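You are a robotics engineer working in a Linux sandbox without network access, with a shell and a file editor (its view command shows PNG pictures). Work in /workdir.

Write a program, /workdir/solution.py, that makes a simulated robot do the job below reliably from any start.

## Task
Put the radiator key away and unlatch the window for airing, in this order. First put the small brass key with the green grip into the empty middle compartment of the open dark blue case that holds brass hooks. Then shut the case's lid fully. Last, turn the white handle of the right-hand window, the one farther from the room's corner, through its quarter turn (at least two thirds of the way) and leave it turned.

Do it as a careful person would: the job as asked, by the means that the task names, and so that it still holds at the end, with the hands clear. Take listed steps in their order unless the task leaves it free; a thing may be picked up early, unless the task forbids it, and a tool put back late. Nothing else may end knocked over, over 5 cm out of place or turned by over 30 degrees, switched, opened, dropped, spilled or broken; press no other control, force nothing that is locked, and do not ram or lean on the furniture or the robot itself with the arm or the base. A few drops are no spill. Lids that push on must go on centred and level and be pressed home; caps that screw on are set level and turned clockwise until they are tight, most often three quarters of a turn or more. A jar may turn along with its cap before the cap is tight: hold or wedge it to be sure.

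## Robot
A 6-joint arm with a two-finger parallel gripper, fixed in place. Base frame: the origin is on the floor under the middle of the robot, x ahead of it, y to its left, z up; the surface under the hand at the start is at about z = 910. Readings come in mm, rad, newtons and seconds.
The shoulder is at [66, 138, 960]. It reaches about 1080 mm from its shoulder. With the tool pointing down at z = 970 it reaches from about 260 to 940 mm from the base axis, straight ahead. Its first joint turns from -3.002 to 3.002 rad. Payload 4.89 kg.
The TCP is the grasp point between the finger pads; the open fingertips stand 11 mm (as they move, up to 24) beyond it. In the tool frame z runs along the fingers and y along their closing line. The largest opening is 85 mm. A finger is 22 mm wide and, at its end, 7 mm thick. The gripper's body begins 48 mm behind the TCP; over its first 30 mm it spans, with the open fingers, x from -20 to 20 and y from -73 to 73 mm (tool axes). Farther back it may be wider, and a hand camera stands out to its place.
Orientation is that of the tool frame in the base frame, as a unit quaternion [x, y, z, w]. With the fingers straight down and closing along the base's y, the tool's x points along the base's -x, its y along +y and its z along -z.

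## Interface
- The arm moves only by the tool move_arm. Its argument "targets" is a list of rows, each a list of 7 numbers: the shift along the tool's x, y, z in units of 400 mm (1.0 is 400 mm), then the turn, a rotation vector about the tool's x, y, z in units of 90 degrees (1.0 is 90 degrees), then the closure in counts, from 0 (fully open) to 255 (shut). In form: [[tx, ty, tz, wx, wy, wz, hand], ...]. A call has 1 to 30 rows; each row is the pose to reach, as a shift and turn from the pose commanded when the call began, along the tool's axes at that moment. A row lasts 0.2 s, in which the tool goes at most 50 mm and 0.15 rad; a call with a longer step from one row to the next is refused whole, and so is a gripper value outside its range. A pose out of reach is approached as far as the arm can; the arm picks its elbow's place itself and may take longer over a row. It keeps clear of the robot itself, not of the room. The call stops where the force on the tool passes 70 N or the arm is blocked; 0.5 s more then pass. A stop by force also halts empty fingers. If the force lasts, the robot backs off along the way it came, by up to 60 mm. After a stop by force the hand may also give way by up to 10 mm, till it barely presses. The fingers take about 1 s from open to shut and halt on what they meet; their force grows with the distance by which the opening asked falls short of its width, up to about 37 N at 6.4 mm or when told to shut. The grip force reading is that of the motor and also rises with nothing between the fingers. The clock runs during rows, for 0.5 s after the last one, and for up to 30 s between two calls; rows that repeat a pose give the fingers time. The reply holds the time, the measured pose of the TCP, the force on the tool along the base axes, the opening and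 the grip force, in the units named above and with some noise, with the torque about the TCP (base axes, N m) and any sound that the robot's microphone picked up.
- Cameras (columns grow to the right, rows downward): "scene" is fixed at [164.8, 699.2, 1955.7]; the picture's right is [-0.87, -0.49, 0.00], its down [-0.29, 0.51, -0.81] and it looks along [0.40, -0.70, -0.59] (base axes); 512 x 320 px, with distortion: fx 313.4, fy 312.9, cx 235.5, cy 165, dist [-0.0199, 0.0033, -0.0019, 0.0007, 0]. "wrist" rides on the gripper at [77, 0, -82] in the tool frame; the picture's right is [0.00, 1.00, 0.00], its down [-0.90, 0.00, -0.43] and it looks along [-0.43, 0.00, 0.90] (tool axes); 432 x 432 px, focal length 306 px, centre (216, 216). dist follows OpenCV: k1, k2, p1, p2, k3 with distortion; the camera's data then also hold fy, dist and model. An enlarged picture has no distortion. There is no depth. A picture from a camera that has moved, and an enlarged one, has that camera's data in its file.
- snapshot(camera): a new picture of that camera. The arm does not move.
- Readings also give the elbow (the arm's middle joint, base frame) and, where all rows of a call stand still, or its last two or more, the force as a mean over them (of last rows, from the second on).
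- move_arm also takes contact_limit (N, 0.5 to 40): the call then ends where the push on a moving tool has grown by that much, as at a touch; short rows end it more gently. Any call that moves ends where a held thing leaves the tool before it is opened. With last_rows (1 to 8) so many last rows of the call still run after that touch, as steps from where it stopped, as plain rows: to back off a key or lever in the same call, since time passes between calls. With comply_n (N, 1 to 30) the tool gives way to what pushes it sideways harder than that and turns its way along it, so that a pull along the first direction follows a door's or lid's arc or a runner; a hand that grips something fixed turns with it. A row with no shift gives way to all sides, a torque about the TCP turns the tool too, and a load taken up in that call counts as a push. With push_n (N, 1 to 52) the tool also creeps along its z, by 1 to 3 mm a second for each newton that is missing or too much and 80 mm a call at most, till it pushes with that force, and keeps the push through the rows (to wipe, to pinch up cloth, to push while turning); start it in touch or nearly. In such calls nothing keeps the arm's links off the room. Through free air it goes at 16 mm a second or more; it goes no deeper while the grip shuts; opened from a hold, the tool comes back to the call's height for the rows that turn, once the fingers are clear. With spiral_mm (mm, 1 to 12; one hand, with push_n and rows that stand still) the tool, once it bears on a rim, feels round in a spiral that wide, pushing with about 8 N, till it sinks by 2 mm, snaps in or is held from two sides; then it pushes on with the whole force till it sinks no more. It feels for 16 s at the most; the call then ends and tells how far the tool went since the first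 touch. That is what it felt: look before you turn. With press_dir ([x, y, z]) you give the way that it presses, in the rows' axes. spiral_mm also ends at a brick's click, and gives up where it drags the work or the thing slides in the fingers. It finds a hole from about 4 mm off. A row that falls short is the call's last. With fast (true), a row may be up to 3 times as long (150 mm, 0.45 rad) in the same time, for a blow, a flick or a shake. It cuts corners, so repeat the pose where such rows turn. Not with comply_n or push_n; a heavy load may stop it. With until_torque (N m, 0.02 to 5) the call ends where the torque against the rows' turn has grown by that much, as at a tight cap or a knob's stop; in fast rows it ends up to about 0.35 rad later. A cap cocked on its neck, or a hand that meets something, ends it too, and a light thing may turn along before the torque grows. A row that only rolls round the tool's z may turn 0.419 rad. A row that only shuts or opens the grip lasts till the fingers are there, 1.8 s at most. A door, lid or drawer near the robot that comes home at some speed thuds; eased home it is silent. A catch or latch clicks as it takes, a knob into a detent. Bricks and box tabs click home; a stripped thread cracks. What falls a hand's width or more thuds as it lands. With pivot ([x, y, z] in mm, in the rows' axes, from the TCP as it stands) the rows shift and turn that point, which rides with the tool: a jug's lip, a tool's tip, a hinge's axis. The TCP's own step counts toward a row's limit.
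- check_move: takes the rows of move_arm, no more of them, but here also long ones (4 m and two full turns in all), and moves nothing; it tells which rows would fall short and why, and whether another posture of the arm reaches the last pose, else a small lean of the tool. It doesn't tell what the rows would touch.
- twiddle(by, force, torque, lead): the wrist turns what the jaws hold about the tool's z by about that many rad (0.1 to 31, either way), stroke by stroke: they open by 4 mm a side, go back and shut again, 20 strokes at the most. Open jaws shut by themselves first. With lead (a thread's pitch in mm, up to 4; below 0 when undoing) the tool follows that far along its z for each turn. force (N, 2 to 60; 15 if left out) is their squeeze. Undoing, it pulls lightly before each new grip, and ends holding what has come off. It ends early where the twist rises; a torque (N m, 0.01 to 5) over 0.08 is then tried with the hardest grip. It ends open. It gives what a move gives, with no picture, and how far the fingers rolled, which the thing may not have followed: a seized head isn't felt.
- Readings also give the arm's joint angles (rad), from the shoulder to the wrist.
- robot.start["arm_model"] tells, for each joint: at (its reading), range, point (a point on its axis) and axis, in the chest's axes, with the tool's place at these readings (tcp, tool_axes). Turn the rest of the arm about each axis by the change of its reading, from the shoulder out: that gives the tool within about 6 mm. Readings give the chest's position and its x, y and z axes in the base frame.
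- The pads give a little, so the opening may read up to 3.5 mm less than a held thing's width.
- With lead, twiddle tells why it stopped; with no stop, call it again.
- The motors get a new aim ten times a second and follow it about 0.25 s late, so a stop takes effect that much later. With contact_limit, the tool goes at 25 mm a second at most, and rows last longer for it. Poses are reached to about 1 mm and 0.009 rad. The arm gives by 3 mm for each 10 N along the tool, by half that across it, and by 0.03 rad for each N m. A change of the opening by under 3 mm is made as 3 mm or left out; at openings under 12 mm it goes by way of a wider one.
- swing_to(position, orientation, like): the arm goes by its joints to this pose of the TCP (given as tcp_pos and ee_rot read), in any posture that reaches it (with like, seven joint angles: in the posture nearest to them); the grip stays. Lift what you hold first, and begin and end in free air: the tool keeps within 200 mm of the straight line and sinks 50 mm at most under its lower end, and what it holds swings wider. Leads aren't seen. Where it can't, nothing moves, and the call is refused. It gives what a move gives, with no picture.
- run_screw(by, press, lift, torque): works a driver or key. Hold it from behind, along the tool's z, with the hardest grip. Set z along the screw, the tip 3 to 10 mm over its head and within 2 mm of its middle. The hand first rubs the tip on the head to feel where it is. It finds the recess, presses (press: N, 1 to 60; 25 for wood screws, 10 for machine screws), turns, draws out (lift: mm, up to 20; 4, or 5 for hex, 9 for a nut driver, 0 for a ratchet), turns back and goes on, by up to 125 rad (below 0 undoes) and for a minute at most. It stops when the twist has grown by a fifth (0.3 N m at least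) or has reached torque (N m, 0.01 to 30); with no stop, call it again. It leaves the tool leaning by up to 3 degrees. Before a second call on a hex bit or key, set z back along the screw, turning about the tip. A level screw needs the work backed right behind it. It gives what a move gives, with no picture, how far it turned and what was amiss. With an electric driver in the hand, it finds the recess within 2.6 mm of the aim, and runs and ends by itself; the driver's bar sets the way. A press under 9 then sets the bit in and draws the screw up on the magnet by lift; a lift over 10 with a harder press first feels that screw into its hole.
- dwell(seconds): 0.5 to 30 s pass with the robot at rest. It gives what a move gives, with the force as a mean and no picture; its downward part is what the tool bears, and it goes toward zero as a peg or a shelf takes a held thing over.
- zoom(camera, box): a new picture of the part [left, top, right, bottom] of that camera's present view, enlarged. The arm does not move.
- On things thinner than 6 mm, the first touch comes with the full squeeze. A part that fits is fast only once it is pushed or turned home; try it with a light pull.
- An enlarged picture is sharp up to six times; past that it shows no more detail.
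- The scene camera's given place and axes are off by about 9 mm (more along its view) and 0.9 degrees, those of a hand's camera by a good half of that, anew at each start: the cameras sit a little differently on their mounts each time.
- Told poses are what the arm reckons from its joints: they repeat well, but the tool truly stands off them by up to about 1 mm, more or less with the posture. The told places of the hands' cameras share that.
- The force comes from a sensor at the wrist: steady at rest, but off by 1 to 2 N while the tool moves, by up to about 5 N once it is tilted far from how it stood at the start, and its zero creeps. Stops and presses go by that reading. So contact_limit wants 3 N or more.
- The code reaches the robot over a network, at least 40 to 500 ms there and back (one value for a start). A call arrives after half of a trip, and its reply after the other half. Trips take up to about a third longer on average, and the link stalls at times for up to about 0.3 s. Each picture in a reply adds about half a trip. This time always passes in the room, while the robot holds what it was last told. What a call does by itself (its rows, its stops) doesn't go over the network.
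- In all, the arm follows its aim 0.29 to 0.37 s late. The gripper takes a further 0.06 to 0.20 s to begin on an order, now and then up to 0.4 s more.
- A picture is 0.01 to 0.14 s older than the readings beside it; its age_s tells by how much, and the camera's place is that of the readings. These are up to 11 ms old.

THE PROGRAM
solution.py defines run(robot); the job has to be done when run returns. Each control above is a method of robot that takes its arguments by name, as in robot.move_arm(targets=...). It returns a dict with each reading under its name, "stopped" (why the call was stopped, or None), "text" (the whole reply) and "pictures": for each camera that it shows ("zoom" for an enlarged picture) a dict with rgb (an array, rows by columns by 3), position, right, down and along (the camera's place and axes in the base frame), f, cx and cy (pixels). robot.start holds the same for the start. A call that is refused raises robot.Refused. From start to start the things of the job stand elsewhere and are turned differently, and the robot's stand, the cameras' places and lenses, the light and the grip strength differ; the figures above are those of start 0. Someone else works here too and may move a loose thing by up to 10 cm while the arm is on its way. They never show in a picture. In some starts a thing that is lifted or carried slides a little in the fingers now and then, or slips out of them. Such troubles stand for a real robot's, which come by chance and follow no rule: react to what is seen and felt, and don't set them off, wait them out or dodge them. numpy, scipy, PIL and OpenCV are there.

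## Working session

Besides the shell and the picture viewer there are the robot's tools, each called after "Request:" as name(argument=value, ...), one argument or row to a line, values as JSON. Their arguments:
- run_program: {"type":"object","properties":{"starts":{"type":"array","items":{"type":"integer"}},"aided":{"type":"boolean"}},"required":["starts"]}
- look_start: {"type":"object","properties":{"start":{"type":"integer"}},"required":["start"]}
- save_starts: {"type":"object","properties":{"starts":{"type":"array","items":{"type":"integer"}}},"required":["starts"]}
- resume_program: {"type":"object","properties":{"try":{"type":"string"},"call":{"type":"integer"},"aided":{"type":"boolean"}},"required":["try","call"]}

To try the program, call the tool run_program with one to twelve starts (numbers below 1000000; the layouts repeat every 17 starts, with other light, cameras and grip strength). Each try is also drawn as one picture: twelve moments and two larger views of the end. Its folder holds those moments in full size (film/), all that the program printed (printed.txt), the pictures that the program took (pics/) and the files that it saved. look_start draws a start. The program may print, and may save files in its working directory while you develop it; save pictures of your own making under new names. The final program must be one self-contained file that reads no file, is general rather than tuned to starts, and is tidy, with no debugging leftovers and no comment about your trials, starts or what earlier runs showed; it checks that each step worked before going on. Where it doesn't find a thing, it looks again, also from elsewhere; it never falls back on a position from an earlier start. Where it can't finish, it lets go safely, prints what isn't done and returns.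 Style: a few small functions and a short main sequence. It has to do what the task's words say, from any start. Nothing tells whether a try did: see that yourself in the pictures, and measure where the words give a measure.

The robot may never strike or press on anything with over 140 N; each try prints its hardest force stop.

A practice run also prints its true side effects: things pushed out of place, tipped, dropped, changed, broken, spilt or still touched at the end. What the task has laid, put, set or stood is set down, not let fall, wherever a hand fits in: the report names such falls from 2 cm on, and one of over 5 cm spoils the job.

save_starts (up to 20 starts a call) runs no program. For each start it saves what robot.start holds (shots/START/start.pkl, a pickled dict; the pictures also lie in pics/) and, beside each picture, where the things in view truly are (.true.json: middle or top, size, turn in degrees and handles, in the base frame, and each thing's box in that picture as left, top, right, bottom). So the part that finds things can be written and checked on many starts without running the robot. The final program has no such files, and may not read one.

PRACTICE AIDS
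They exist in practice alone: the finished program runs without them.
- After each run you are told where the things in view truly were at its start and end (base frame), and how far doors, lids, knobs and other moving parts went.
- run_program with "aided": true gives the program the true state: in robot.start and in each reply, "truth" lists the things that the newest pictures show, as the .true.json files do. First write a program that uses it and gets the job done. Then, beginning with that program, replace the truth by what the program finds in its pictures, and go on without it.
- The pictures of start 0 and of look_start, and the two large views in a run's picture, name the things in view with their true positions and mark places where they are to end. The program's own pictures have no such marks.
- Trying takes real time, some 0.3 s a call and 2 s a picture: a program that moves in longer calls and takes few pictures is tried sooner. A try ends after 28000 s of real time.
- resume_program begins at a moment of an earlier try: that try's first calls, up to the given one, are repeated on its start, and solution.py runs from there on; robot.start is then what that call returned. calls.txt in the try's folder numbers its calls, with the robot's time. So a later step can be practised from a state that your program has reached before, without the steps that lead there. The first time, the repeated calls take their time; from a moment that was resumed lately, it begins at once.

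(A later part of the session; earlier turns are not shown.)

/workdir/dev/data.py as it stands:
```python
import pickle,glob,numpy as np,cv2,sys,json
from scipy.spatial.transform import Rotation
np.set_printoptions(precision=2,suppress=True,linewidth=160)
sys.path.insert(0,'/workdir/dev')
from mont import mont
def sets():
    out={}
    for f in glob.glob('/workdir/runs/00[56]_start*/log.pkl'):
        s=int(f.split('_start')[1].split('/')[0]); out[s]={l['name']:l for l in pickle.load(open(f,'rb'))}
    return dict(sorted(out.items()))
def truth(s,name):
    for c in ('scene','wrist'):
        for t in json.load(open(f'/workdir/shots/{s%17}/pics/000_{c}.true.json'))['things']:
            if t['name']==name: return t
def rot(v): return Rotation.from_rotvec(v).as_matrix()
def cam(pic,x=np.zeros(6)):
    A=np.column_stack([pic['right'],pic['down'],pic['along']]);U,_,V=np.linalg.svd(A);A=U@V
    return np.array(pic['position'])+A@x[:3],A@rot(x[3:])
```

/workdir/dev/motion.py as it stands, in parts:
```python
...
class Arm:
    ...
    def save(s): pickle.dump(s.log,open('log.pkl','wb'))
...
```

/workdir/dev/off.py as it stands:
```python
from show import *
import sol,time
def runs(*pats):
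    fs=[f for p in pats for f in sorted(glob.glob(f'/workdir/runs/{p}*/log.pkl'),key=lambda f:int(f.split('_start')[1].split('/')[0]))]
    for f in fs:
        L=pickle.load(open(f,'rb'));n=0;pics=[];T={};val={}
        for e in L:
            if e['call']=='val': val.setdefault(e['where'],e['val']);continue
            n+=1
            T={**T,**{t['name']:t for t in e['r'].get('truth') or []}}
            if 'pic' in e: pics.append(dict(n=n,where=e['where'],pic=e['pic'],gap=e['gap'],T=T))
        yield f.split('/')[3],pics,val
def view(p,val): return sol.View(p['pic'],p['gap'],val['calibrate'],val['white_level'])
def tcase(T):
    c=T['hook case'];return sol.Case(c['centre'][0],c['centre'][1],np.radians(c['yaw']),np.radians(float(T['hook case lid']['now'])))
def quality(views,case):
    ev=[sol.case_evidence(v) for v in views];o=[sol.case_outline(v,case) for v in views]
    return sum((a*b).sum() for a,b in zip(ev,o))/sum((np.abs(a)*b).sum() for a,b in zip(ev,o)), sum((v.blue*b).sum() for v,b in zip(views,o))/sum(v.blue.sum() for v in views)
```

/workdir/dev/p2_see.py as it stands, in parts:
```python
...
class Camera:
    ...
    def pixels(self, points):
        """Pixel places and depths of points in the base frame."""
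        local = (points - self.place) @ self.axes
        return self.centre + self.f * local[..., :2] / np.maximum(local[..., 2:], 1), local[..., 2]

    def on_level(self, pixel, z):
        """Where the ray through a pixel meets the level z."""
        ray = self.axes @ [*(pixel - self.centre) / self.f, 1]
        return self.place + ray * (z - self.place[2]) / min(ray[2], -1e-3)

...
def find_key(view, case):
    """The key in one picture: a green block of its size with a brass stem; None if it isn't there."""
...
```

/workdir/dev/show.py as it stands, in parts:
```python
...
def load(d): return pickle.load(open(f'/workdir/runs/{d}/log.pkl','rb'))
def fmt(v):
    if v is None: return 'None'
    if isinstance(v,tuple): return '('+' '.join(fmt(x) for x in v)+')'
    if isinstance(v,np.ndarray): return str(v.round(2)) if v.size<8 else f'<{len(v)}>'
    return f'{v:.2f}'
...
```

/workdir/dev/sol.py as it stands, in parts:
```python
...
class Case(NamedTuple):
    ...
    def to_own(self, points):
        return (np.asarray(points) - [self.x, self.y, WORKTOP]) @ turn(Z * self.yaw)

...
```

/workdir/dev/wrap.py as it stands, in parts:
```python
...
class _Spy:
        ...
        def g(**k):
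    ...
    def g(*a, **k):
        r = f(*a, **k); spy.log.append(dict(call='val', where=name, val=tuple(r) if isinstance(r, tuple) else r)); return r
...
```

Request:
run_program(
  starts=[3000,3001,3002,3003,3004,3005,3006,3007,3008],
  aided=true,
)

```text
start 3000: the program ran to its end; ended at 146 s after 70 calls; force stops 0; side effects: none; picture: runs/019_start3000/film.png
truly, at the start (base frame, mm): radiator key middle [452.0, 136.0, 915.0], turned -174.0 degrees; hook case middle [427.0, -70.0, 928.0], turned 41.0 degrees; hook case lid middle [374.0, -10.0, 1016.0], turned to 100.0 degrees (shut 0.0, open 115.0); second window handle middle [1018.0, 82.0, 1448.0], turned to 0.0 degrees (shut 0.0, open 90.0); work light switch middle [611.0, -64.0, 1084.0], turned to -7.0 degrees (shut -7.0, open 7.0); work light middle [662.0, -46.0, 995.0], turned -70.0 degrees; cup hook middle [467.0, -7.0, 917.0], turned 42.0 degrees; cup hook middle [494.0, -36.0, 917.0], turned 39.0 degrees; battery pack middle [688.0, -36.0, 953.0], turned -70.0 degrees; cup hook middle [351.0, -92.0, 917.0], turned 39.0 degrees
truly, at the end (base frame, mm): hook case middle [427.0, -70.0, 928.0], turned 41.0 degrees; hook case lid middle [429.0, -72.0, 949.0], turned to -0.0 degrees (shut 0.0, open 115.0); second window handle middle [1019.0, 51.0, 1471.0], turned to 89.6 degrees (shut 0.0, open 90.0); second window middle [1066.0, -142.0, 1459.0], turned to 0.1 degrees (shut 0.0, open 55.0)
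truly, parts that move: hook case lid turns from 0 (shut) to 115 (open) degrees: 100 at the start, -0 to 100 on the way, -0 at the end; second window handle turns from 0 (shut) to 90 (open) degrees: 0 at the start, 0 to 89.6 on the way, 89.6 at the end; work light switch turns from -7 (shut) to 7 (open) degrees: -7 at the start, -7 to -7 on the way, -7 at the end; sink tap turns from 0 (shut) to 60 (open) degrees: 0 at the start, 0 to 0 on the way, 0 at the end; second window turns from 0 (shut) to 55 (open) degrees: 0 at the start, 0 to 0.1 on the way, 0.1 at the end
Done: the key is in the case, the lid is shut and the handle is turned.

start 3001: the program ran to its end; ended at 129 s after 60 calls; force stops 0; side effects: none; picture: runs/019_start3001/film.png
truly, at the start (base frame, mm): radiator key middle [312.0, 182.0, 915.0], turned 7.0 degrees; hook case middle [382.0, 42.0, 928.0], turned 16.0 degrees; hook case lid middle [365.0, 102.0, 1017.0], turned to 86.1 degrees (shut 0.0, open 115.0); second window handle middle [1018.0, 132.0, 1448.0], turned to 0.0 degrees (shut 0.0, open 90.0); work light switch middle [611.0, -14.0, 1084.0], turned to -7.0 degrees (shut -7.0, open 7.0); cup hook middle [457.0, 43.0, 917.0], turned 13.0 degrees; work light middle [662.0, 4.0, 995.0], turned -70.0 degrees; battery pack middle [688.0, 14.0, 953.0], turned -70.0 degrees
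truly, at the end (base frame, mm): hook case middle [382.0, 42.0, 928.0], turned 16.0 degrees; hook case lid middle [383.0, 40.0, 949.0], turned to -0.0 degrees (shut 0.0, open 115.0); second window handle middle [1018.0, 101.0, 1471.0], turned to 89.9 degrees (shut 0.0, open 90.0); second window middle [1066.0, -92.0, 1459.0], turned to 0.0 degrees (shut 0.0, open 55.0)
truly, parts that move: hook case lid turns from 0 (shut) to 115 (open) degrees: 86.1 at the start, -0 to 86.1 on the way, -0 at the end; second window handle turns from 0 (shut) to 90 (open) degrees: 0 at the start, 0 to 89.9 on the way, 89.9 at the end; work light switch turns from -7 (shut) to 7 (open) degrees: -7 at the start, -7 to -7 on the way, -7 at the end; left window unit door turns from 0 (shut) to 100 (open) degrees: 0 at the start, 0 to 0 on the way, 0 at the end; second window turns from 0 (shut) to 55 (open) degrees: 0 at the start, 0 to 0 on the way, 0 at the end
Done: the key is in the case, the lid is shut and the handle is turned.

start 3002: the program ran to its end; ended at 151 s after 61 calls; force stops 0; side effects: none; picture: runs/019_start3002/film.png
truly, at the start (base frame, mm): radiator key middle [388.0, -63.0, 915.0], turned -171.0 degrees; hook case middle [340.0, -216.0, 928.0], turned -89.0 degrees; hook case lid middle [420.0, -215.0, 1016.0], turned to 100.0 degrees (shut 0.0, open 115.0); second window handle middle [1018.0, 32.0, 1448.0], turned to 0.0 degrees (shut 0.0, open 90.0); work light switch middle [611.0, -114.0, 1084.0], turned to -7.0 degrees (shut -7.0, open 7.0); work light middle [662.0, -96.0, 995.0], turned -70.0 degrees; battery pack middle [688.0, -86.0, 953.0], turned -70.0 degrees; cup hook middle [373.0, -144.0, 917.0], turned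 -92.0 degrees
truly, at the end (base frame, mm): hook case middle [340.0, -216.0, 928.0], turned -90.0 degrees; hook case lid middle [338.0, -216.0, 949.0], turned to -0.0 degrees (shut 0.0, open 115.0); second window handle middle [1019.0, 1.0, 1470.0], turned to 88.5 degrees (shut 0.0, open 90.0); second window middle [1066.0, -192.0, 1459.0], turned to 0.1 degrees (shut 0.0, open 55.0)
truly, parts that move: hook case lid turns from 0 (shut) to 115 (open) degrees: 100 at the start, -0 to 100 on the way, -0 at the end; second window handle turns from 0 (shut) to 90 (open) degrees: 0 at the start, 0 to 88.5 on the way, 88.5 at the end; work light switch turns from -7 (shut) to 7 (open) degrees: -7 at the start, -7 to -7 on the way, -7 at the end; laser measure key slides from 0 (shut) to 4 (open) mm: -0 at the start, -0 to -0 on the way, -0 at the end; damp meter switch turns from -7 (shut) to 7 (open) degrees: -7 at the start, -7 to -7 on the way, -7 at the end; second window turns from 0 (shut) to 55 (open) degrees: 0 at the start, 0 to 0.1 on the way, 0.1 at the end
Done: the key is in the case, the lid is shut and the handle is turned.

start 3003: the program ran to its end; ended at 167 s after 81 calls; force stops 0; side effects: none; picture: runs/019_start3003/film.png
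truly, at the start (base frame, mm): radiator key middle [621.0, 101.0, 915.0], turned 18.0 degrees; hook case middle [376.0, -142.0, 928.0], turned -180.0 degrees; hook case lid middle [376.0, -222.0, 1016.0], turned to 100.0 degrees (shut 0.0, open 115.0); second window handle middle [1018.0, 32.0, 1448.0], turned to 0.0 degrees (shut 0.0, open 90.0); work light middle [662.0, -96.0, 995.0], turned -70.0 degrees; battery pack middle [688.0, -86.0, 953.0], turned -70.0 degrees; cup hook middle [447.0, -108.0, 917.0], turned -177.0 degrees; cup hook middle [447.0, -141.0, 917.0], turned -180.0 degrees
truly, at the end (base frame, mm): hook case middle [376.0, -142.0, 928.0], turned -180.0 degrees; hook case lid middle [376.0, -140.0, 949.0], turned to -0.0 degrees (shut 0.0, open 115.0); second window handle middle [1018.0, 1.0, 1471.0], turned to 89.5 degrees (shut 0.0, open 90.0); second window middle [1066.0, -192.0, 1459.0], turned to 0.0 degrees (shut 0.0, open 55.0)
truly, parts that move: hook case lid turns from 0 (shut) to 115 (open) degrees: 100 at the start, -0 to 100 on the way, -0 at the end; second window handle turns from 0 (shut) to 90 (open) degrees: 0 at the start, 0 to 89.5 on the way, 89.5 at the end; work light switch turns from -7 (shut) to 7 (open) degrees: -7 at the start, -7 to -7 on the way, -7 at the end; sink tap turns from 0 (shut) to 60 (open) degrees: 0 at the start, 0 to 0 on the way, 0 at the end; left window unit door turns from 0 (shut) to 100 (open) degrees: 0 at the start, 0 to 0 on the way, 0 at the end; second window turns from 0 (shut) to 55 (open) degrees: 0 at the start, 0 to 0 on the way, 0 at the end
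Trouble: the key is no longer seen where it was
Done: the key is in the case, the lid is shut and the handle is turned.

start 3004: the program ran to its end; ended at 149 s after 61 calls; force stops 0; side effects: none; picture: runs/019_start3004/film.png
truly, at the start (base frame, mm): radiator key middle [360.0, 19.0, 915.0], turned -4.0 degrees; hook case middle [378.0, -204.0, 928.0], turned -7.0 degrees; hook case lid middle [387.0, -125.0, 1016.0], turned to 100.0 degrees (shut 0.0, open 115.0); second window handle middle [1018.0, 32.0, 1448.0], turned to 0.0 degrees (shut 0.0, open 90.0); work light switch middle [611.0, -114.0, 1084.0], turned to -7.0 degrees (shut -7.0, open 7.0); work light middle [662.0, -96.0, 995.0], turned -70.0 degrees; battery pack middle [688.0, -86.0, 953.0], turned -70.0 degrees
truly, at the end (base frame, mm): hook case middle [378.0, -204.0, 928.0], turned -7.0 degrees; hook case lid middle [378.0, -206.0, 949.0], turned to -0.0 degrees (shut 0.0, open 115.0); second window handle middle [1018.0, 1.0, 1471.0], turned to 89.4 degrees (shut 0.0, open 90.0); second window middle [1066.0, -192.0, 1459.0], turned to 0.0 degrees (shut 0.0, open 55.0)
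truly, parts that move: hook case lid turns from 0 (shut) to 115 (open) degrees: 100 at the start, -0 to 100 on the way, -0 at the end; second window handle turns from 0 (shut) to 90 (open) degrees: 0 at the start, 0 to 89.4 on the way, 89.4 at the end; work light switch turns from -7 (shut) to 7 (open) degrees: -7 at the start, -7 to -7 on the way, -7 at the end; second window turns from 0 (shut) to 55 (open) degrees: 0 at the start, 0 to 0 on the way, 0 at the end
Done: the key is in the case, the lid is shut and the handle is turned.

start 3005: the program ran to its end; ended at 150 s after 61 calls; force stops 0; side effects: none; picture: runs/019_start3005/film.png
truly, at the start (base frame, mm): radiator key middle [533.0, 296.0, 915.0], turned 159.0 degrees; hook case middle [417.0, -33.0, 928.0], turned 148.0 degrees; hook case lid middle [374.0, -100.0, 1016.0], turned to 100.0 degrees (shut 0.0, open 115.0); second window handle middle [1018.0, 182.0, 1448.0], turned to 0.0 degrees (shut 0.0, open 90.0); work light switch middle [611.0, 36.0, 1084.0], turned to -7.0 degrees (shut -7.0, open 7.0); work light middle [662.0, 54.0, 995.0], turned -70.0 degrees; battery pack middle [688.0, 64.0, 953.0], turned -70.0 degrees; cup hook middle [366.0, 22.0, 917.0], turned 146.0 degrees; cup hook middle [495.0, -42.0, 917.0], turned 150.0 degrees; cup hook middle [477.0, -70.0, 917.0], turned 148.0 degrees
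truly, at the end (base frame, mm): hook case middle [417.0, -33.0, 928.0], turned 148.0 degrees; hook case lid middle [418.0, -31.0, 949.0], turned to -0.0 degrees (shut 0.0, open 115.0); second window handle middle [1019.0, 151.0, 1471.0], turned to 89.9 degrees (shut 0.0, open 90.0); second window middle [1066.0, -42.0, 1459.0], turned to 0.2 degrees (shut 0.0, open 55.0)
truly, parts that move: hook case lid turns from 0 (shut) to 115 (open) degrees: 100 at the start, -0 to 100 on the way, -0 at the end; second window handle turns from 0 (shut) to 90 (open) degrees: 0 at the start, 0 to 89.9 on the way, 89.9 at the end; work light switch turns from -7 (shut) to 7 (open) degrees: -7 at the start, -7 to -7 on the way, -7 at the end; laser measure key slides from 0 (shut) to 4 (open) mm: -0 at the start, -0 to -0 on the way, -0 at the end; sink tap turns from 0 (shut) to 60 (open) degrees: 0 at the start, 0 to 0 on the way, 0 at the end; left window unit door turns from 0 (shut) to 100 (open) degrees: 0 at the start, 0 to 0 on the way, 0 at the end; second window turns from 0 (shut) to 55 (open) degrees: 0 at the start, 0 to 0.2 on the way, 0.2 at the end
Done: the key is in the case, the lid is shut and the handle is turned.

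start 3006: the program ran to its end; ended at 137 s after 61 calls; force stops 0; side effects: none; picture: runs/019_start3006/film.png
truly, at the start (base frame, mm): radiator key middle [425.0, 130.0, 915.0], turned 40.0 degrees; hook case middle [445.0, -93.0, 928.0], turned -67.0 degrees; hook case lid middle [519.0, -62.0, 1016.0], turned to 100.0 degrees (shut 0.0, open 115.0); second window handle middle [1018.0, 132.0, 1448.0], turned to 0.0 degrees (shut 0.0, open 90.0); work light switch middle [611.0, -14.0, 1084.0], turned to -7.0 degrees (shut -7.0, open 7.0); work light middle [662.0, 4.0, 995.0], turned -70.0 degrees; battery pack middle [688.0, 14.0, 953.0], turned -70.0 degrees; cup hook middle [449.0, -14.0, 917.0], turned -70.0 degrees; cup hook middle [417.0, -28.0, 917.0], turned -67.0 degrees; cup hook middle [387.0, -41.0, 917.0], turned -65.0 degrees
truly, at the end (base frame, mm): hook case middle [445.0, -93.0, 928.0], turned -67.0 degrees; hook case lid middle [443.0, -94.0, 949.0], turned to -0.0 degrees (shut 0.0, open 115.0); second window handle middle [1018.0, 101.0, 1471.0], turned to 88.7 degrees (shut 0.0, open 90.0); second window middle [1066.0, -92.0, 1459.0], turned to 0.0 degrees (shut 0.0, open 55.0)
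truly, parts that move: hook case lid turns from 0 (shut) to 115 (open) degrees: 100 at the start, -0 to 100 on the way, -0 at the end; second window handle turns from 0 (shut) to 90 (open) degrees: 0 at the start, 0 to 88.7 on the way, 88.7 at the end; work light switch turns from -7 (shut) to 7 (open) degrees: -7 at the start, -7 to -7 on the way, -7 at the end; laser measure key slides from 0 (shut) to 4 (open) mm: -0 at the start, -0 to -0 on the way, -0 at the end; left window unit door turns from 0 (shut) to 100 (open) degrees: 0 at the start, 0 to 0 on the way, 0 at the end; damp meter switch turns from -7 (shut) to 7 (open) degrees: -7 at the start, -7 to -7 on the way, -7 at the end; second window turns from 0 (shut) to 55 (open) degrees: 0 at the start, 0 to 0 on the way, 0 at the end
Done: the key is in the case, the lid is shut and the handle is turned.

start 3007: the program ran to its end; ended at 135 s after 61 calls; force stops 0; side effects: none; picture: runs/019_start3007/film.png
truly, at the start (base frame, mm): radiator key middle [417.0, 17.0, 915.0], turned 107.0 degrees; hook case middle [406.0, -301.0, 928.0], turned 92.0 degrees; hook case lid middle [326.0, -304.0, 1016.0], turned to 100.0 degrees (shut 0.0, open 115.0); second window handle middle [1018.0, 32.0, 1448.0], turned to 0.0 degrees (shut 0.0, open 90.0); work light switch middle [611.0, -114.0, 1084.0], turned to -7.0 degrees (shut -7.0, open 7.0); work light middle [662.0, -96.0, 995.0], turned -70.0 degrees; battery pack middle [688.0, -86.0, 953.0], turned -70.0 degrees
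truly, at the end (base frame, mm): hook case middle [406.0, -301.0, 928.0], turned 92.0 degrees; hook case lid middle [408.0, -301.0, 949.0], turned to -0.0 degrees (shut 0.0, open 115.0); second window handle middle [1018.0, 1.0, 1471.0], turned to 89.0 degrees (shut 0.0, open 90.0); second window middle [1066.0, -192.0, 1459.0], turned to 0.0 degrees (shut 0.0, open 55.0)
truly, parts that move: hook case lid turns from 0 (shut) to 115 (open) degrees: 100 at the start, -0 to 100 on the way, -0 at the end; second window handle turns from 0 (shut) to 90 (open) degrees: 0 at the start, 0 to 89 on the way, 89 at the end; work light switch turns from -7 (shut) to 7 (open) degrees: -7 at the start, -7 to -7 on the way, -7 at the end; laser measure key slides from 0 (shut) to 4 (open) mm: -0 at the start, -0 to -0 on the way, -0 at the end; damp meter switch turns from -7 (shut) to 7 (open) degrees: -7 at the start, -7 to -7 on the way, -7 at the end; left window unit door turns from 0 (shut) to 100 (open) degrees: 0 at the start, 0 to 0 on the way, 0 at the end; second window turns from 0 (shut) to 55 (open) degrees: 0 at the start, 0 to 0 on the way, 0 at the end
Done: the key is in the case, the lid is shut and the handle is turned.

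start 3008: the program ran to its end; ended at 199 s after 86 calls; force stops 0; side effects: none; picture: runs/019_start3008/film.png
truly, at the start (base frame, mm): radiator key middle [606.0, 251.0, 915.0], turned 97.0 degrees; hook case middle [368.0, 61.0, 928.0], turned -136.0 degrees; hook case lid middle [423.0, 3.0, 1016.0], turned to 100.0 degrees (shut 0.0, open 115.0); second window handle middle [968.0, 182.0, 1448.0], turned to 0.0 degrees (shut 0.0, open 90.0); work light switch middle [561.0, 36.0, 1084.0], turned to -7.0 degrees (shut -7.0, open 7.0); cup hook middle [396.0, 134.0, 917.0], turned -134.0 degrees; cup hook middle [418.0, 111.0, 917.0], turned -136.0 degrees; cup hook middle [443.0, 86.0, 917.0], turned -139.0 degrees; cup hook middle [303.0, 25.0, 917.0], turned -138.0 degrees; work light middle [612.0, 54.0, 995.0], turned -70.0 degrees; cup hook middle [331.0, -4.0, 917.0], turned -135.0 degrees; battery pack middle [638.0, 64.0, 953.0], turned -70.0 degrees
truly, at the end (base frame, mm): hook case middle [368.0, 61.0, 928.0], turned -136.0 degrees; hook case lid middle [367.0, 63.0, 949.0], turned to -0.0 degrees (shut 0.0, open 115.0); second window handle middle [970.0, 151.0, 1471.0], turned to 89.4 degrees (shut 0.0, open 90.0); second window middle [1016.0, -42.0, 1459.0], turned to 0.2 degrees (shut 0.0, open 55.0)
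truly, parts that move: hook case lid turns from 0 (shut) to 115 (open) degrees: 100 at the start, -0 to 100 on the way, -0 at the end; second window handle turns from 0 (shut) to 90 (open) degrees: 0 at the start, 0 to 89.4 on the way, 89.4 at the end; work light switch turns from -7 (shut) to 7 (open) degrees: -7 at the start, -7 to -7 on the way, -7 at the end; sink tap turns from 0 (shut) to 60 (open) degrees: 0 at the start, 0 to 0 on the way, 0 at the end; second window turns from 0 (shut) to 55 (open) degrees: 0 at the start, 0 to 0.2 on the way, 0.2 at the end
Trouble: stopped in row 6: the held thing left the tool; the commanded pose is now the measured one
Done: the key is in the case, the lid is shut and the handle is turned.
```

```bash
cd /workdir/dev; python3 brief.py 019 | cut -c1-330; python3 show.py 019_start3008 17 52 | cut -c1-250; python3 - <<'E'
from show import *
for e in load('019_start3008'):
    if e['call']=='move_arm' and 'left the tool' in (e['r']['stopped'] or ''): print(e['n'],e['r']['text'])
E
```

```text
019_start3000 cal[ 3.7   1.15 -6.52 -0.58 -3.23] gr((3.14 32.00 0.35) 46.00) gr((3.14 32.00 0.00) 46.00) ang90.00 mh [0.86 0.92 0.95] 
    keys [(1, (452, 136, -174)), (18, (375, 115, 174))] cases [(1, (427, -70, 41))] end (array([-2., -7., -9.]), 181, 0)
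019_start3001 cal[-4.64  1.34 -4.43  4.4   1.84] gr((0.00 32.00 0.00) 46.00) ang90.00 mh [0.9  0.93 0.82] 
    keys [(1, (312, 182, 7))] cases [(1, (382, 42, 16))] end (array([ 2., 11., -9.]), 358, 0)
019_start3002 cal[-0.91 -7.07 -3.99 -4.69  6.68] gr((1.57 40.00 -0.35) 54.00) ang90.00 mh [0.85 0.92 0.94] 
    keys [(1, (388, -63, -171))] cases [(1, (340, -216, -89))] end (array([  7., -12.,  -9.]), 271, 0)
019_start3003 cal[ 0.69 -2.    4.87 -2.58 -3.87] gr((0.00 32.00 0.00) 46.00) gr((0.00 32.00 0.00) 46.00) ang90.00 mh [0.89 0.94 0.96] 
    keys [(1, (621, 101, 18)), (18, (566, 174, -24))] cases [(1, (376, -142, -180))] end (array([-0., -3., -9.]), 180, 0)
019_start3004 cal[ 1.75  0.86 -5.8  -4.02  0.41] gr((0.00 32.00 0.00) 46.00) ang90.00 mh [0.89 0.87 0.94] 
    keys [(1, (360, 19, -4))] cases [(1, (378, -204, -7))] end (array([ 2., -6., -9.]), 2, 0)
019_start3005 cal[ 0.25  0.88  6.31 -2.9  -4.83] gr((3.14 32.00 0.00) 46.00) ang90.00 mh [0.86 0.93 0.94] 
    keys [(1, (533, 296, 159))] cases [(1, (417, -33, 148))] end (array([ 1., -3., -9.]), 0, 0)
019_start3006 cal[-1.52  1.13 -9.33 -6.47 -5.46] gr((0.00 32.00 0.00) 46.00) ang90.00 mh [0.88 0.9  0.94] 
    keys [(1, (425, 130, 40))] cases [(1, (445, -93, -67))] end (array([-0., -3., -9.]), 0, 0)
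019_start3007 cal[ 3.21  0.99 -3.75  0.28  9.96] gr((3.14 32.00 0.00) 46.00) ang90.00 mh [0.89 0.94 0.94] 
    keys [(1, (417, 17, 107))] cases [(1, (406, -301, 92))] end (array([ 2., -4., -9.]), 1, 0)
019_start3008 cal[ 6.83  3.99 -6.64 -9.03 -9.65] gr((0.00 32.00 0.00) 46.00) gr((0.00 32.00 0.00) 46.00) ang90.00 mh [0.91 0.93 0.93] 
    keys [(1, (606, 251, 97)), (24, (603, 267, 96))] cases [(1, (368, 61, -136))] end (array([-1., -3., -9.]), 179, 0) (24, 'carry_key', 'stopped in row 6: the held thing left the tool; the commanded pose is now the measured one')
17 PIC key:[606, 251, 915],97,t0 case:[368, 61, 928],-136,t0 lid:100.0 handle:0.0
      = find_key ([606.64 239.36 915.  ] 1.67)
18 pick_key/approach_key 37.9 [606.6, 239.4, 975.2] g 46.4  
19 PIC 
      = find_key ([606.94 240.01 915.  ] 1.68)
20 pick_key/touch 42.5 [607.3, 240.1, 931.3] g 46.4 stopped in row 18: the force on the tool changed by as much as was ask 
21 pick_key 43.8 [607.2, 239.5, 933.7] g 46.4  
22 pick_key/grip 45.7 [607.2, 239.6, 933.8] g 31.9  key:[606, 251, 915],96,t0 case:[368, 61, 928],-136,t0 lid:100.0 handle:0.0
      = plan_release [357.86  56.56 938.33   0.76   0.     0.  ]
24 carry_key 49.5 [603.2, 237.4, 1058.8] g 0.0 stopped in row 6: the held thing left the tool; the commanded pose is  key:[603, 267, 915],96,t0 case:[368, 61, 928],-136,t0 lid:100.0 handle:0.0
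25 back_off 51.5 [603.3, 237.3, 1154.5] g 0.0  
26 survey/grip 54.1 [603.4, 237.3, 1154.5] g 85.3  
27 survey 58.4 [453.8, 180.2, 1378.9] g 85.3  
28 PIC 
29 survey 61.5 [453.8, -140.1, 1380.1] g 85.3  
30 PIC 
31 survey 64.3 [541.8, -15.3, 1322.4] g 85.3  
32 PIC 
33 survey 68.1 [542.0, 55.0, 1322.8] g 85.3  
34 PIC 
      = case_match 0.80
      = fit_case (369.51 61.52 -2.38 1.74)
      = find_light <8574>
      = find_front 226.00
      = find_key ([604.91 255.37 915.  ] 1.62)
35 watch_case 75.6 [362.9, 69.9, 1198.8] g 85.3  
36 PIC 
      = case_match 0.86
      = fit_case (368.14 60.60 -2.38 1.72)
      = plan_grasp ((0.00 32.00 0.00) 46.00)
38 pick_key/approach_key 82.0 [604.4, 255.1, 1154.8] g 46.1  
39 pick_key/approach_key 83.5 [604.4, 256.0, 1145.5] g 46.1  
40 PIC 
      = find_key ([603.3  255.04 915.  ] 1.63)
41 pick_key/approach_key 89.0 [603.5, 254.6, 1039.9] g 46.1  
42 PIC 
      = find_key ([603.67 255.44 915.  ] 1.66)
43 pick_key/approach_key 93.0 [604.2, 254.9, 975.4] g 46.1  
44 PIC 
      = find_key ([603.68 255.63 915.  ] 1.66)
45 pick_key/touch 97.6 [603.5, 256.0, 931.2] g 46.1 stopped in row 18: the force on the tool changed by as much as was ask 
46 pick_key 98.9 [603.3, 255.5, 934.2] g 46.1  
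47 pick_key/grip 100.7 [603.3, 255.5, 934.2] g 31.9  key:[602, 267, 915],95,t0 case:[368, 61, 928],-136,t0 lid:100.0 handle:0.0
      = plan_release [358.13  56.62 938.33   0.76   0.     0.  ]
49 carry_key 107.3 [359.0, 56.1, 980.5] g 31.9  key:[367, 64, 961],44,t0 case:[368, 61, 928],-136,t0 lid:100.0 handle:0.0
50 PIC 
      = case_match 0.93
51 carry_key/set_down/touch 111.6 [358.3, 56.1, 938.5] g 31.9 stopped in row 17: the force on the tool changed by as much as was ask key:[367, 64, 919],43,t0 case:[368, 61, 928],-136,t0 lid:100.0 handle:0.0
52 carry_key/set_down/grip 113.3 [358.2, 56.1, 938.5] g 38.9  
20 time: 49.5
tcp_pos: [603.2, 237.4, 1058.8]
ee_rot: [0.741, -0.672, 0.0, 0.001]
force: [0.3, 0.3, -1.2]
torque: [-0.04, 0.05, -0.01]
finger_gap: 0.0
finger_force: 34.6
joint angles: [0.185, 0.22, 0.0, 1.539, 1.759, 1.573, -1.484]
elbow: [149.9, 24.0, 1375.0]
joints allow a turn about the tool's z of: [4.538, -1.571]
chest position: [0.1, -0.1, 959.9]
chest axes: [[1.0, 0.0, -0.0001], [0.0, 1.0, 0.0], [0.0001, 0.0, 1.0]]
stopped in row 6: the held thing left the tool; the commanded pose is now the measured one
```

```bash
cd /workdir/dev; python3 - <<'E'
from off import *
for f in sorted(glob.glob('../runs/01[456]*/log.pkl')):
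    L=pickle.load(open(f,'rb'));T={};out=[]
    for e in L:
        if e['call']!='move_arm': continue
        r=e['r'];T={**T,**{t['name']:t for t in r.get('truth') or []}}
        if 'hook case lid' not in T or 'radiator key' not in T: continue
        k=T['radiator key'];o=tcase(T).to_own(k['centre']).round().astype(int).tolist()
        if r['stopped']=='injected slip': out.append(f"DROP from tcp {tcase(T).to_own(r['tcp_pos']).round()} -> {o} t{k['tilt']}")
        elif e['where'].endswith('carry_key') and out: out.append(f'hover {o}')
        elif e['where'].endswith('set_down/grip') and out: out.append(f'set {o}')
    print(f.split('/')[2],out)
E
```

```text
014_start2000 ['DROP from tcp [ -9. -27.  88.] -> [-11, -27, 24] t90']
014_start2001 ['DROP from tcp [-52. 191. 245.] -> [-11, 158, 5] t0', 'hover [12, -6, 68]', 'set [1, -6, 9]']
014_start2002 ['DROP from tcp [ -5. -31.  92.] -> [9, -36, 9] t0', 'hover [15, -35, 71]', 'hover [16, -35, 68]', 'set [16, -35, 9]', 'hover [17, -34, 71]', 'hover [16, -35, 69]', 'set [16, -35, 9]', 'hover [17, -34, 71]', 'hover [16, -35, 69]', 'set [15, -35, 9]', 'hover [17, -35, 71]', 'hover [16, -34, 69]', 'set [17, -35, 9]']
014_start2003 ['DROP from tcp [-48.   8. 121.] -> [-64, 9, 15] t177']
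014_start2004 ['DROP from tcp [162. -16.  90.] -> [183, -13, 20] t90']
014_start2005 ['DROP from tcp [-192.   40.  152.] -> [-197, 86, 5] t0']
014_start2006 ['DROP from tcp [ -9.  14. 245.] -> [-5, 16, 9] t0']
014_start2007 ['DROP from tcp [ -80. -163.   89.] -> [-73, -155, 5] t176', 'hover [3, -8, 71]', 'set [2, -8, 9]', 'hover [3, -3, 71]', 'set [3, -4, 9]']
015_start2000 ['DROP from tcp [-77. -79. 150.] -> [-87, -93, 5] t176', 'hover [2, -9, 52]', 'set [2, -8, 9]']
015_start2001 ['DROP from tcp [-57. 219. 217.] -> [-47, 158, 5] t176', 'hover [-1, -6, 51]', 'set [0, -6, 9]']
015_start2002 ['DROP from tcp [ -4. -30.  84.] -> [14, -28, 9] t0']
015_start2003 ['DROP from tcp [-72.  16. 117.] -> [-63, 21, 15] t0', 'hover [-10, -3, 50]', 'set [-2, -4, 9]']
015_start2004 ['DROP from tcp [192. -17.  85.] -> [251, -8, 5] t0', 'hover [1, -3, 51]', 'set [1, -3, 9]']
015_start2005 ['DROP from tcp [-212.   26.  117.] -> [-171, 56, 5] t0', 'hover [9, -11, 50]', 'set [-6, -11, 9]']
015_start2006 ['DROP from tcp [-16.  35. 245.] -> [14, 38, 9] t176', 'hover [-8, -2, 53]', 'set [7, -3, 9]']
015_start2007 ['DROP from tcp [ -57. -162.   84.] -> [-48, -149, 5] t0', 'hover [1, -5, 51]', 'set [2, -4, 9]']
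016_start2005 ['DROP from tcp [-202.   31.  149.] -> [-185, 13, 5] t176', 'hover [-2, -4, 49]', 'set [-2, -4, 9]']
016_start2011 ['DROP from tcp [ 83.  39. 244.] -> [54, 10, 15] t177']
016_start2012 ['DROP from tcp [ -2.  -9. 148.] -> [-4, 3, 9] t0', 'hover [-1, -8, 52]', 'set [-1, -8, 9]']
016_start2013 ['DROP from tcp [ 68.  56. 246.] -> [173, -114, 5] t0', 'hover [-12, -11, 50]', 'set [3, -10, 9]']
016_start2015 ['DROP from tcp [ -6. -20. 186.] -> [9, -11, 9] t176']
016_start2022 ['DROP from tcp [-128.   17.  148.] -> [-147, 59, 5] t0', 'hover [6, -1, 51]', 'set [-3, -3, 9]']
```

```bash
cd /workdir/dev; cat > t19.py <<'E'
from off import *
import cv2
from PIL import Image
rows=[]
for name,pics,val in runs('014_start2000','014_start2004'):
    P=[p for p in pics if p['T']['radiator key']['tilt']==90][:8];row=[]
    print(name,P[0]['T']['radiator key'])
    for p in P:
        v=view(p,val);c=np.array(p['T']['radiator key']['centre']);uv=v.pixels(c)[0].astype(int)
        im=np.pad(p['pic']['rgb'],((200,200),(200,200),(0,0)));g=np.pad(v.green,200);uv=np.clip(uv,-100,500)+200
        a=im[uv[1]-25:uv[1]+25,uv[0]-25:uv[0]+25];b=a.copy();b[g[uv[1]-25:uv[1]+25,uv[0]-25:uv[0]+25]]=(255,0,255)
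        row.append(cv2.resize(np.vstack([a,b]),None,fx=3,fy=3,interpolation=cv2.INTER_NEAREST))
        n,l,st,m=cv2.connectedComponentsWithStats(np.uint8(v.green));bl=[]
        for i in range(1,n):
            if st[i,4]<15: continue
            pl=v.on_level(m[i],919);d=v.pixels(pl)[1];bl.append((pl[:2].round().astype(int).tolist(),round(st[i,4]*(d/v.f)**2)))
        print('  ',p['where'],fmt(sol.find_key(v,tcase(p['T']))),bl)
    rows.append(np.hstack(row))
Image.fromarray(np.vstack(rows)).save('/tmp/m.png')
E
rm -f /tmp/m.png; python3 t19.py; ls /tmp/m.png
```

```text
014_start2000 {'name': 'radiator key', 'centre': [387.0, -115.0, 934.0], 'size': [40.0, 32.0, 10.0], 'yaw': -146.0, 'tilt': 90, 'foot_top_z': [914.0, 954.0]}
   stow_key/survey None [([386, -110], 189)]
   stow_key/survey None [([386, -101], 65), ([389, -125], 95)]
   stow_key/survey None [([387, -113], 257)]
   stow_key/survey None [([387, -113], 293)]
   stow_key/survey None []
   stow_key/survey None [([389, -115], 266)]
   stow_key/survey None [([386, -108], 103)]
   stow_key/survey None [([387, -107], 159)]
014_start2004 {'name': 'radiator key', 'centre': [413.0, -118.0, 930.0], 'size': [40.0, 32.0, 10.0], 'yaw': 164.0, 'tilt': 90, 'foot_top_z': [910.0, 950.0]}
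   stow_key/survey None [([403, -121], 61), ([422, -117], 93)]
   stow_key/survey None []
   stow_key/survey None [([421, -117], 48)]
   stow_key/survey None [([422, -117], 58)]
   stow_key/survey None []
   stow_key/survey None [([402, -119], 51), ([422, -115], 63)]
   stow_key/survey None []
   stow_key/survey None []
/tmp/m.png
```

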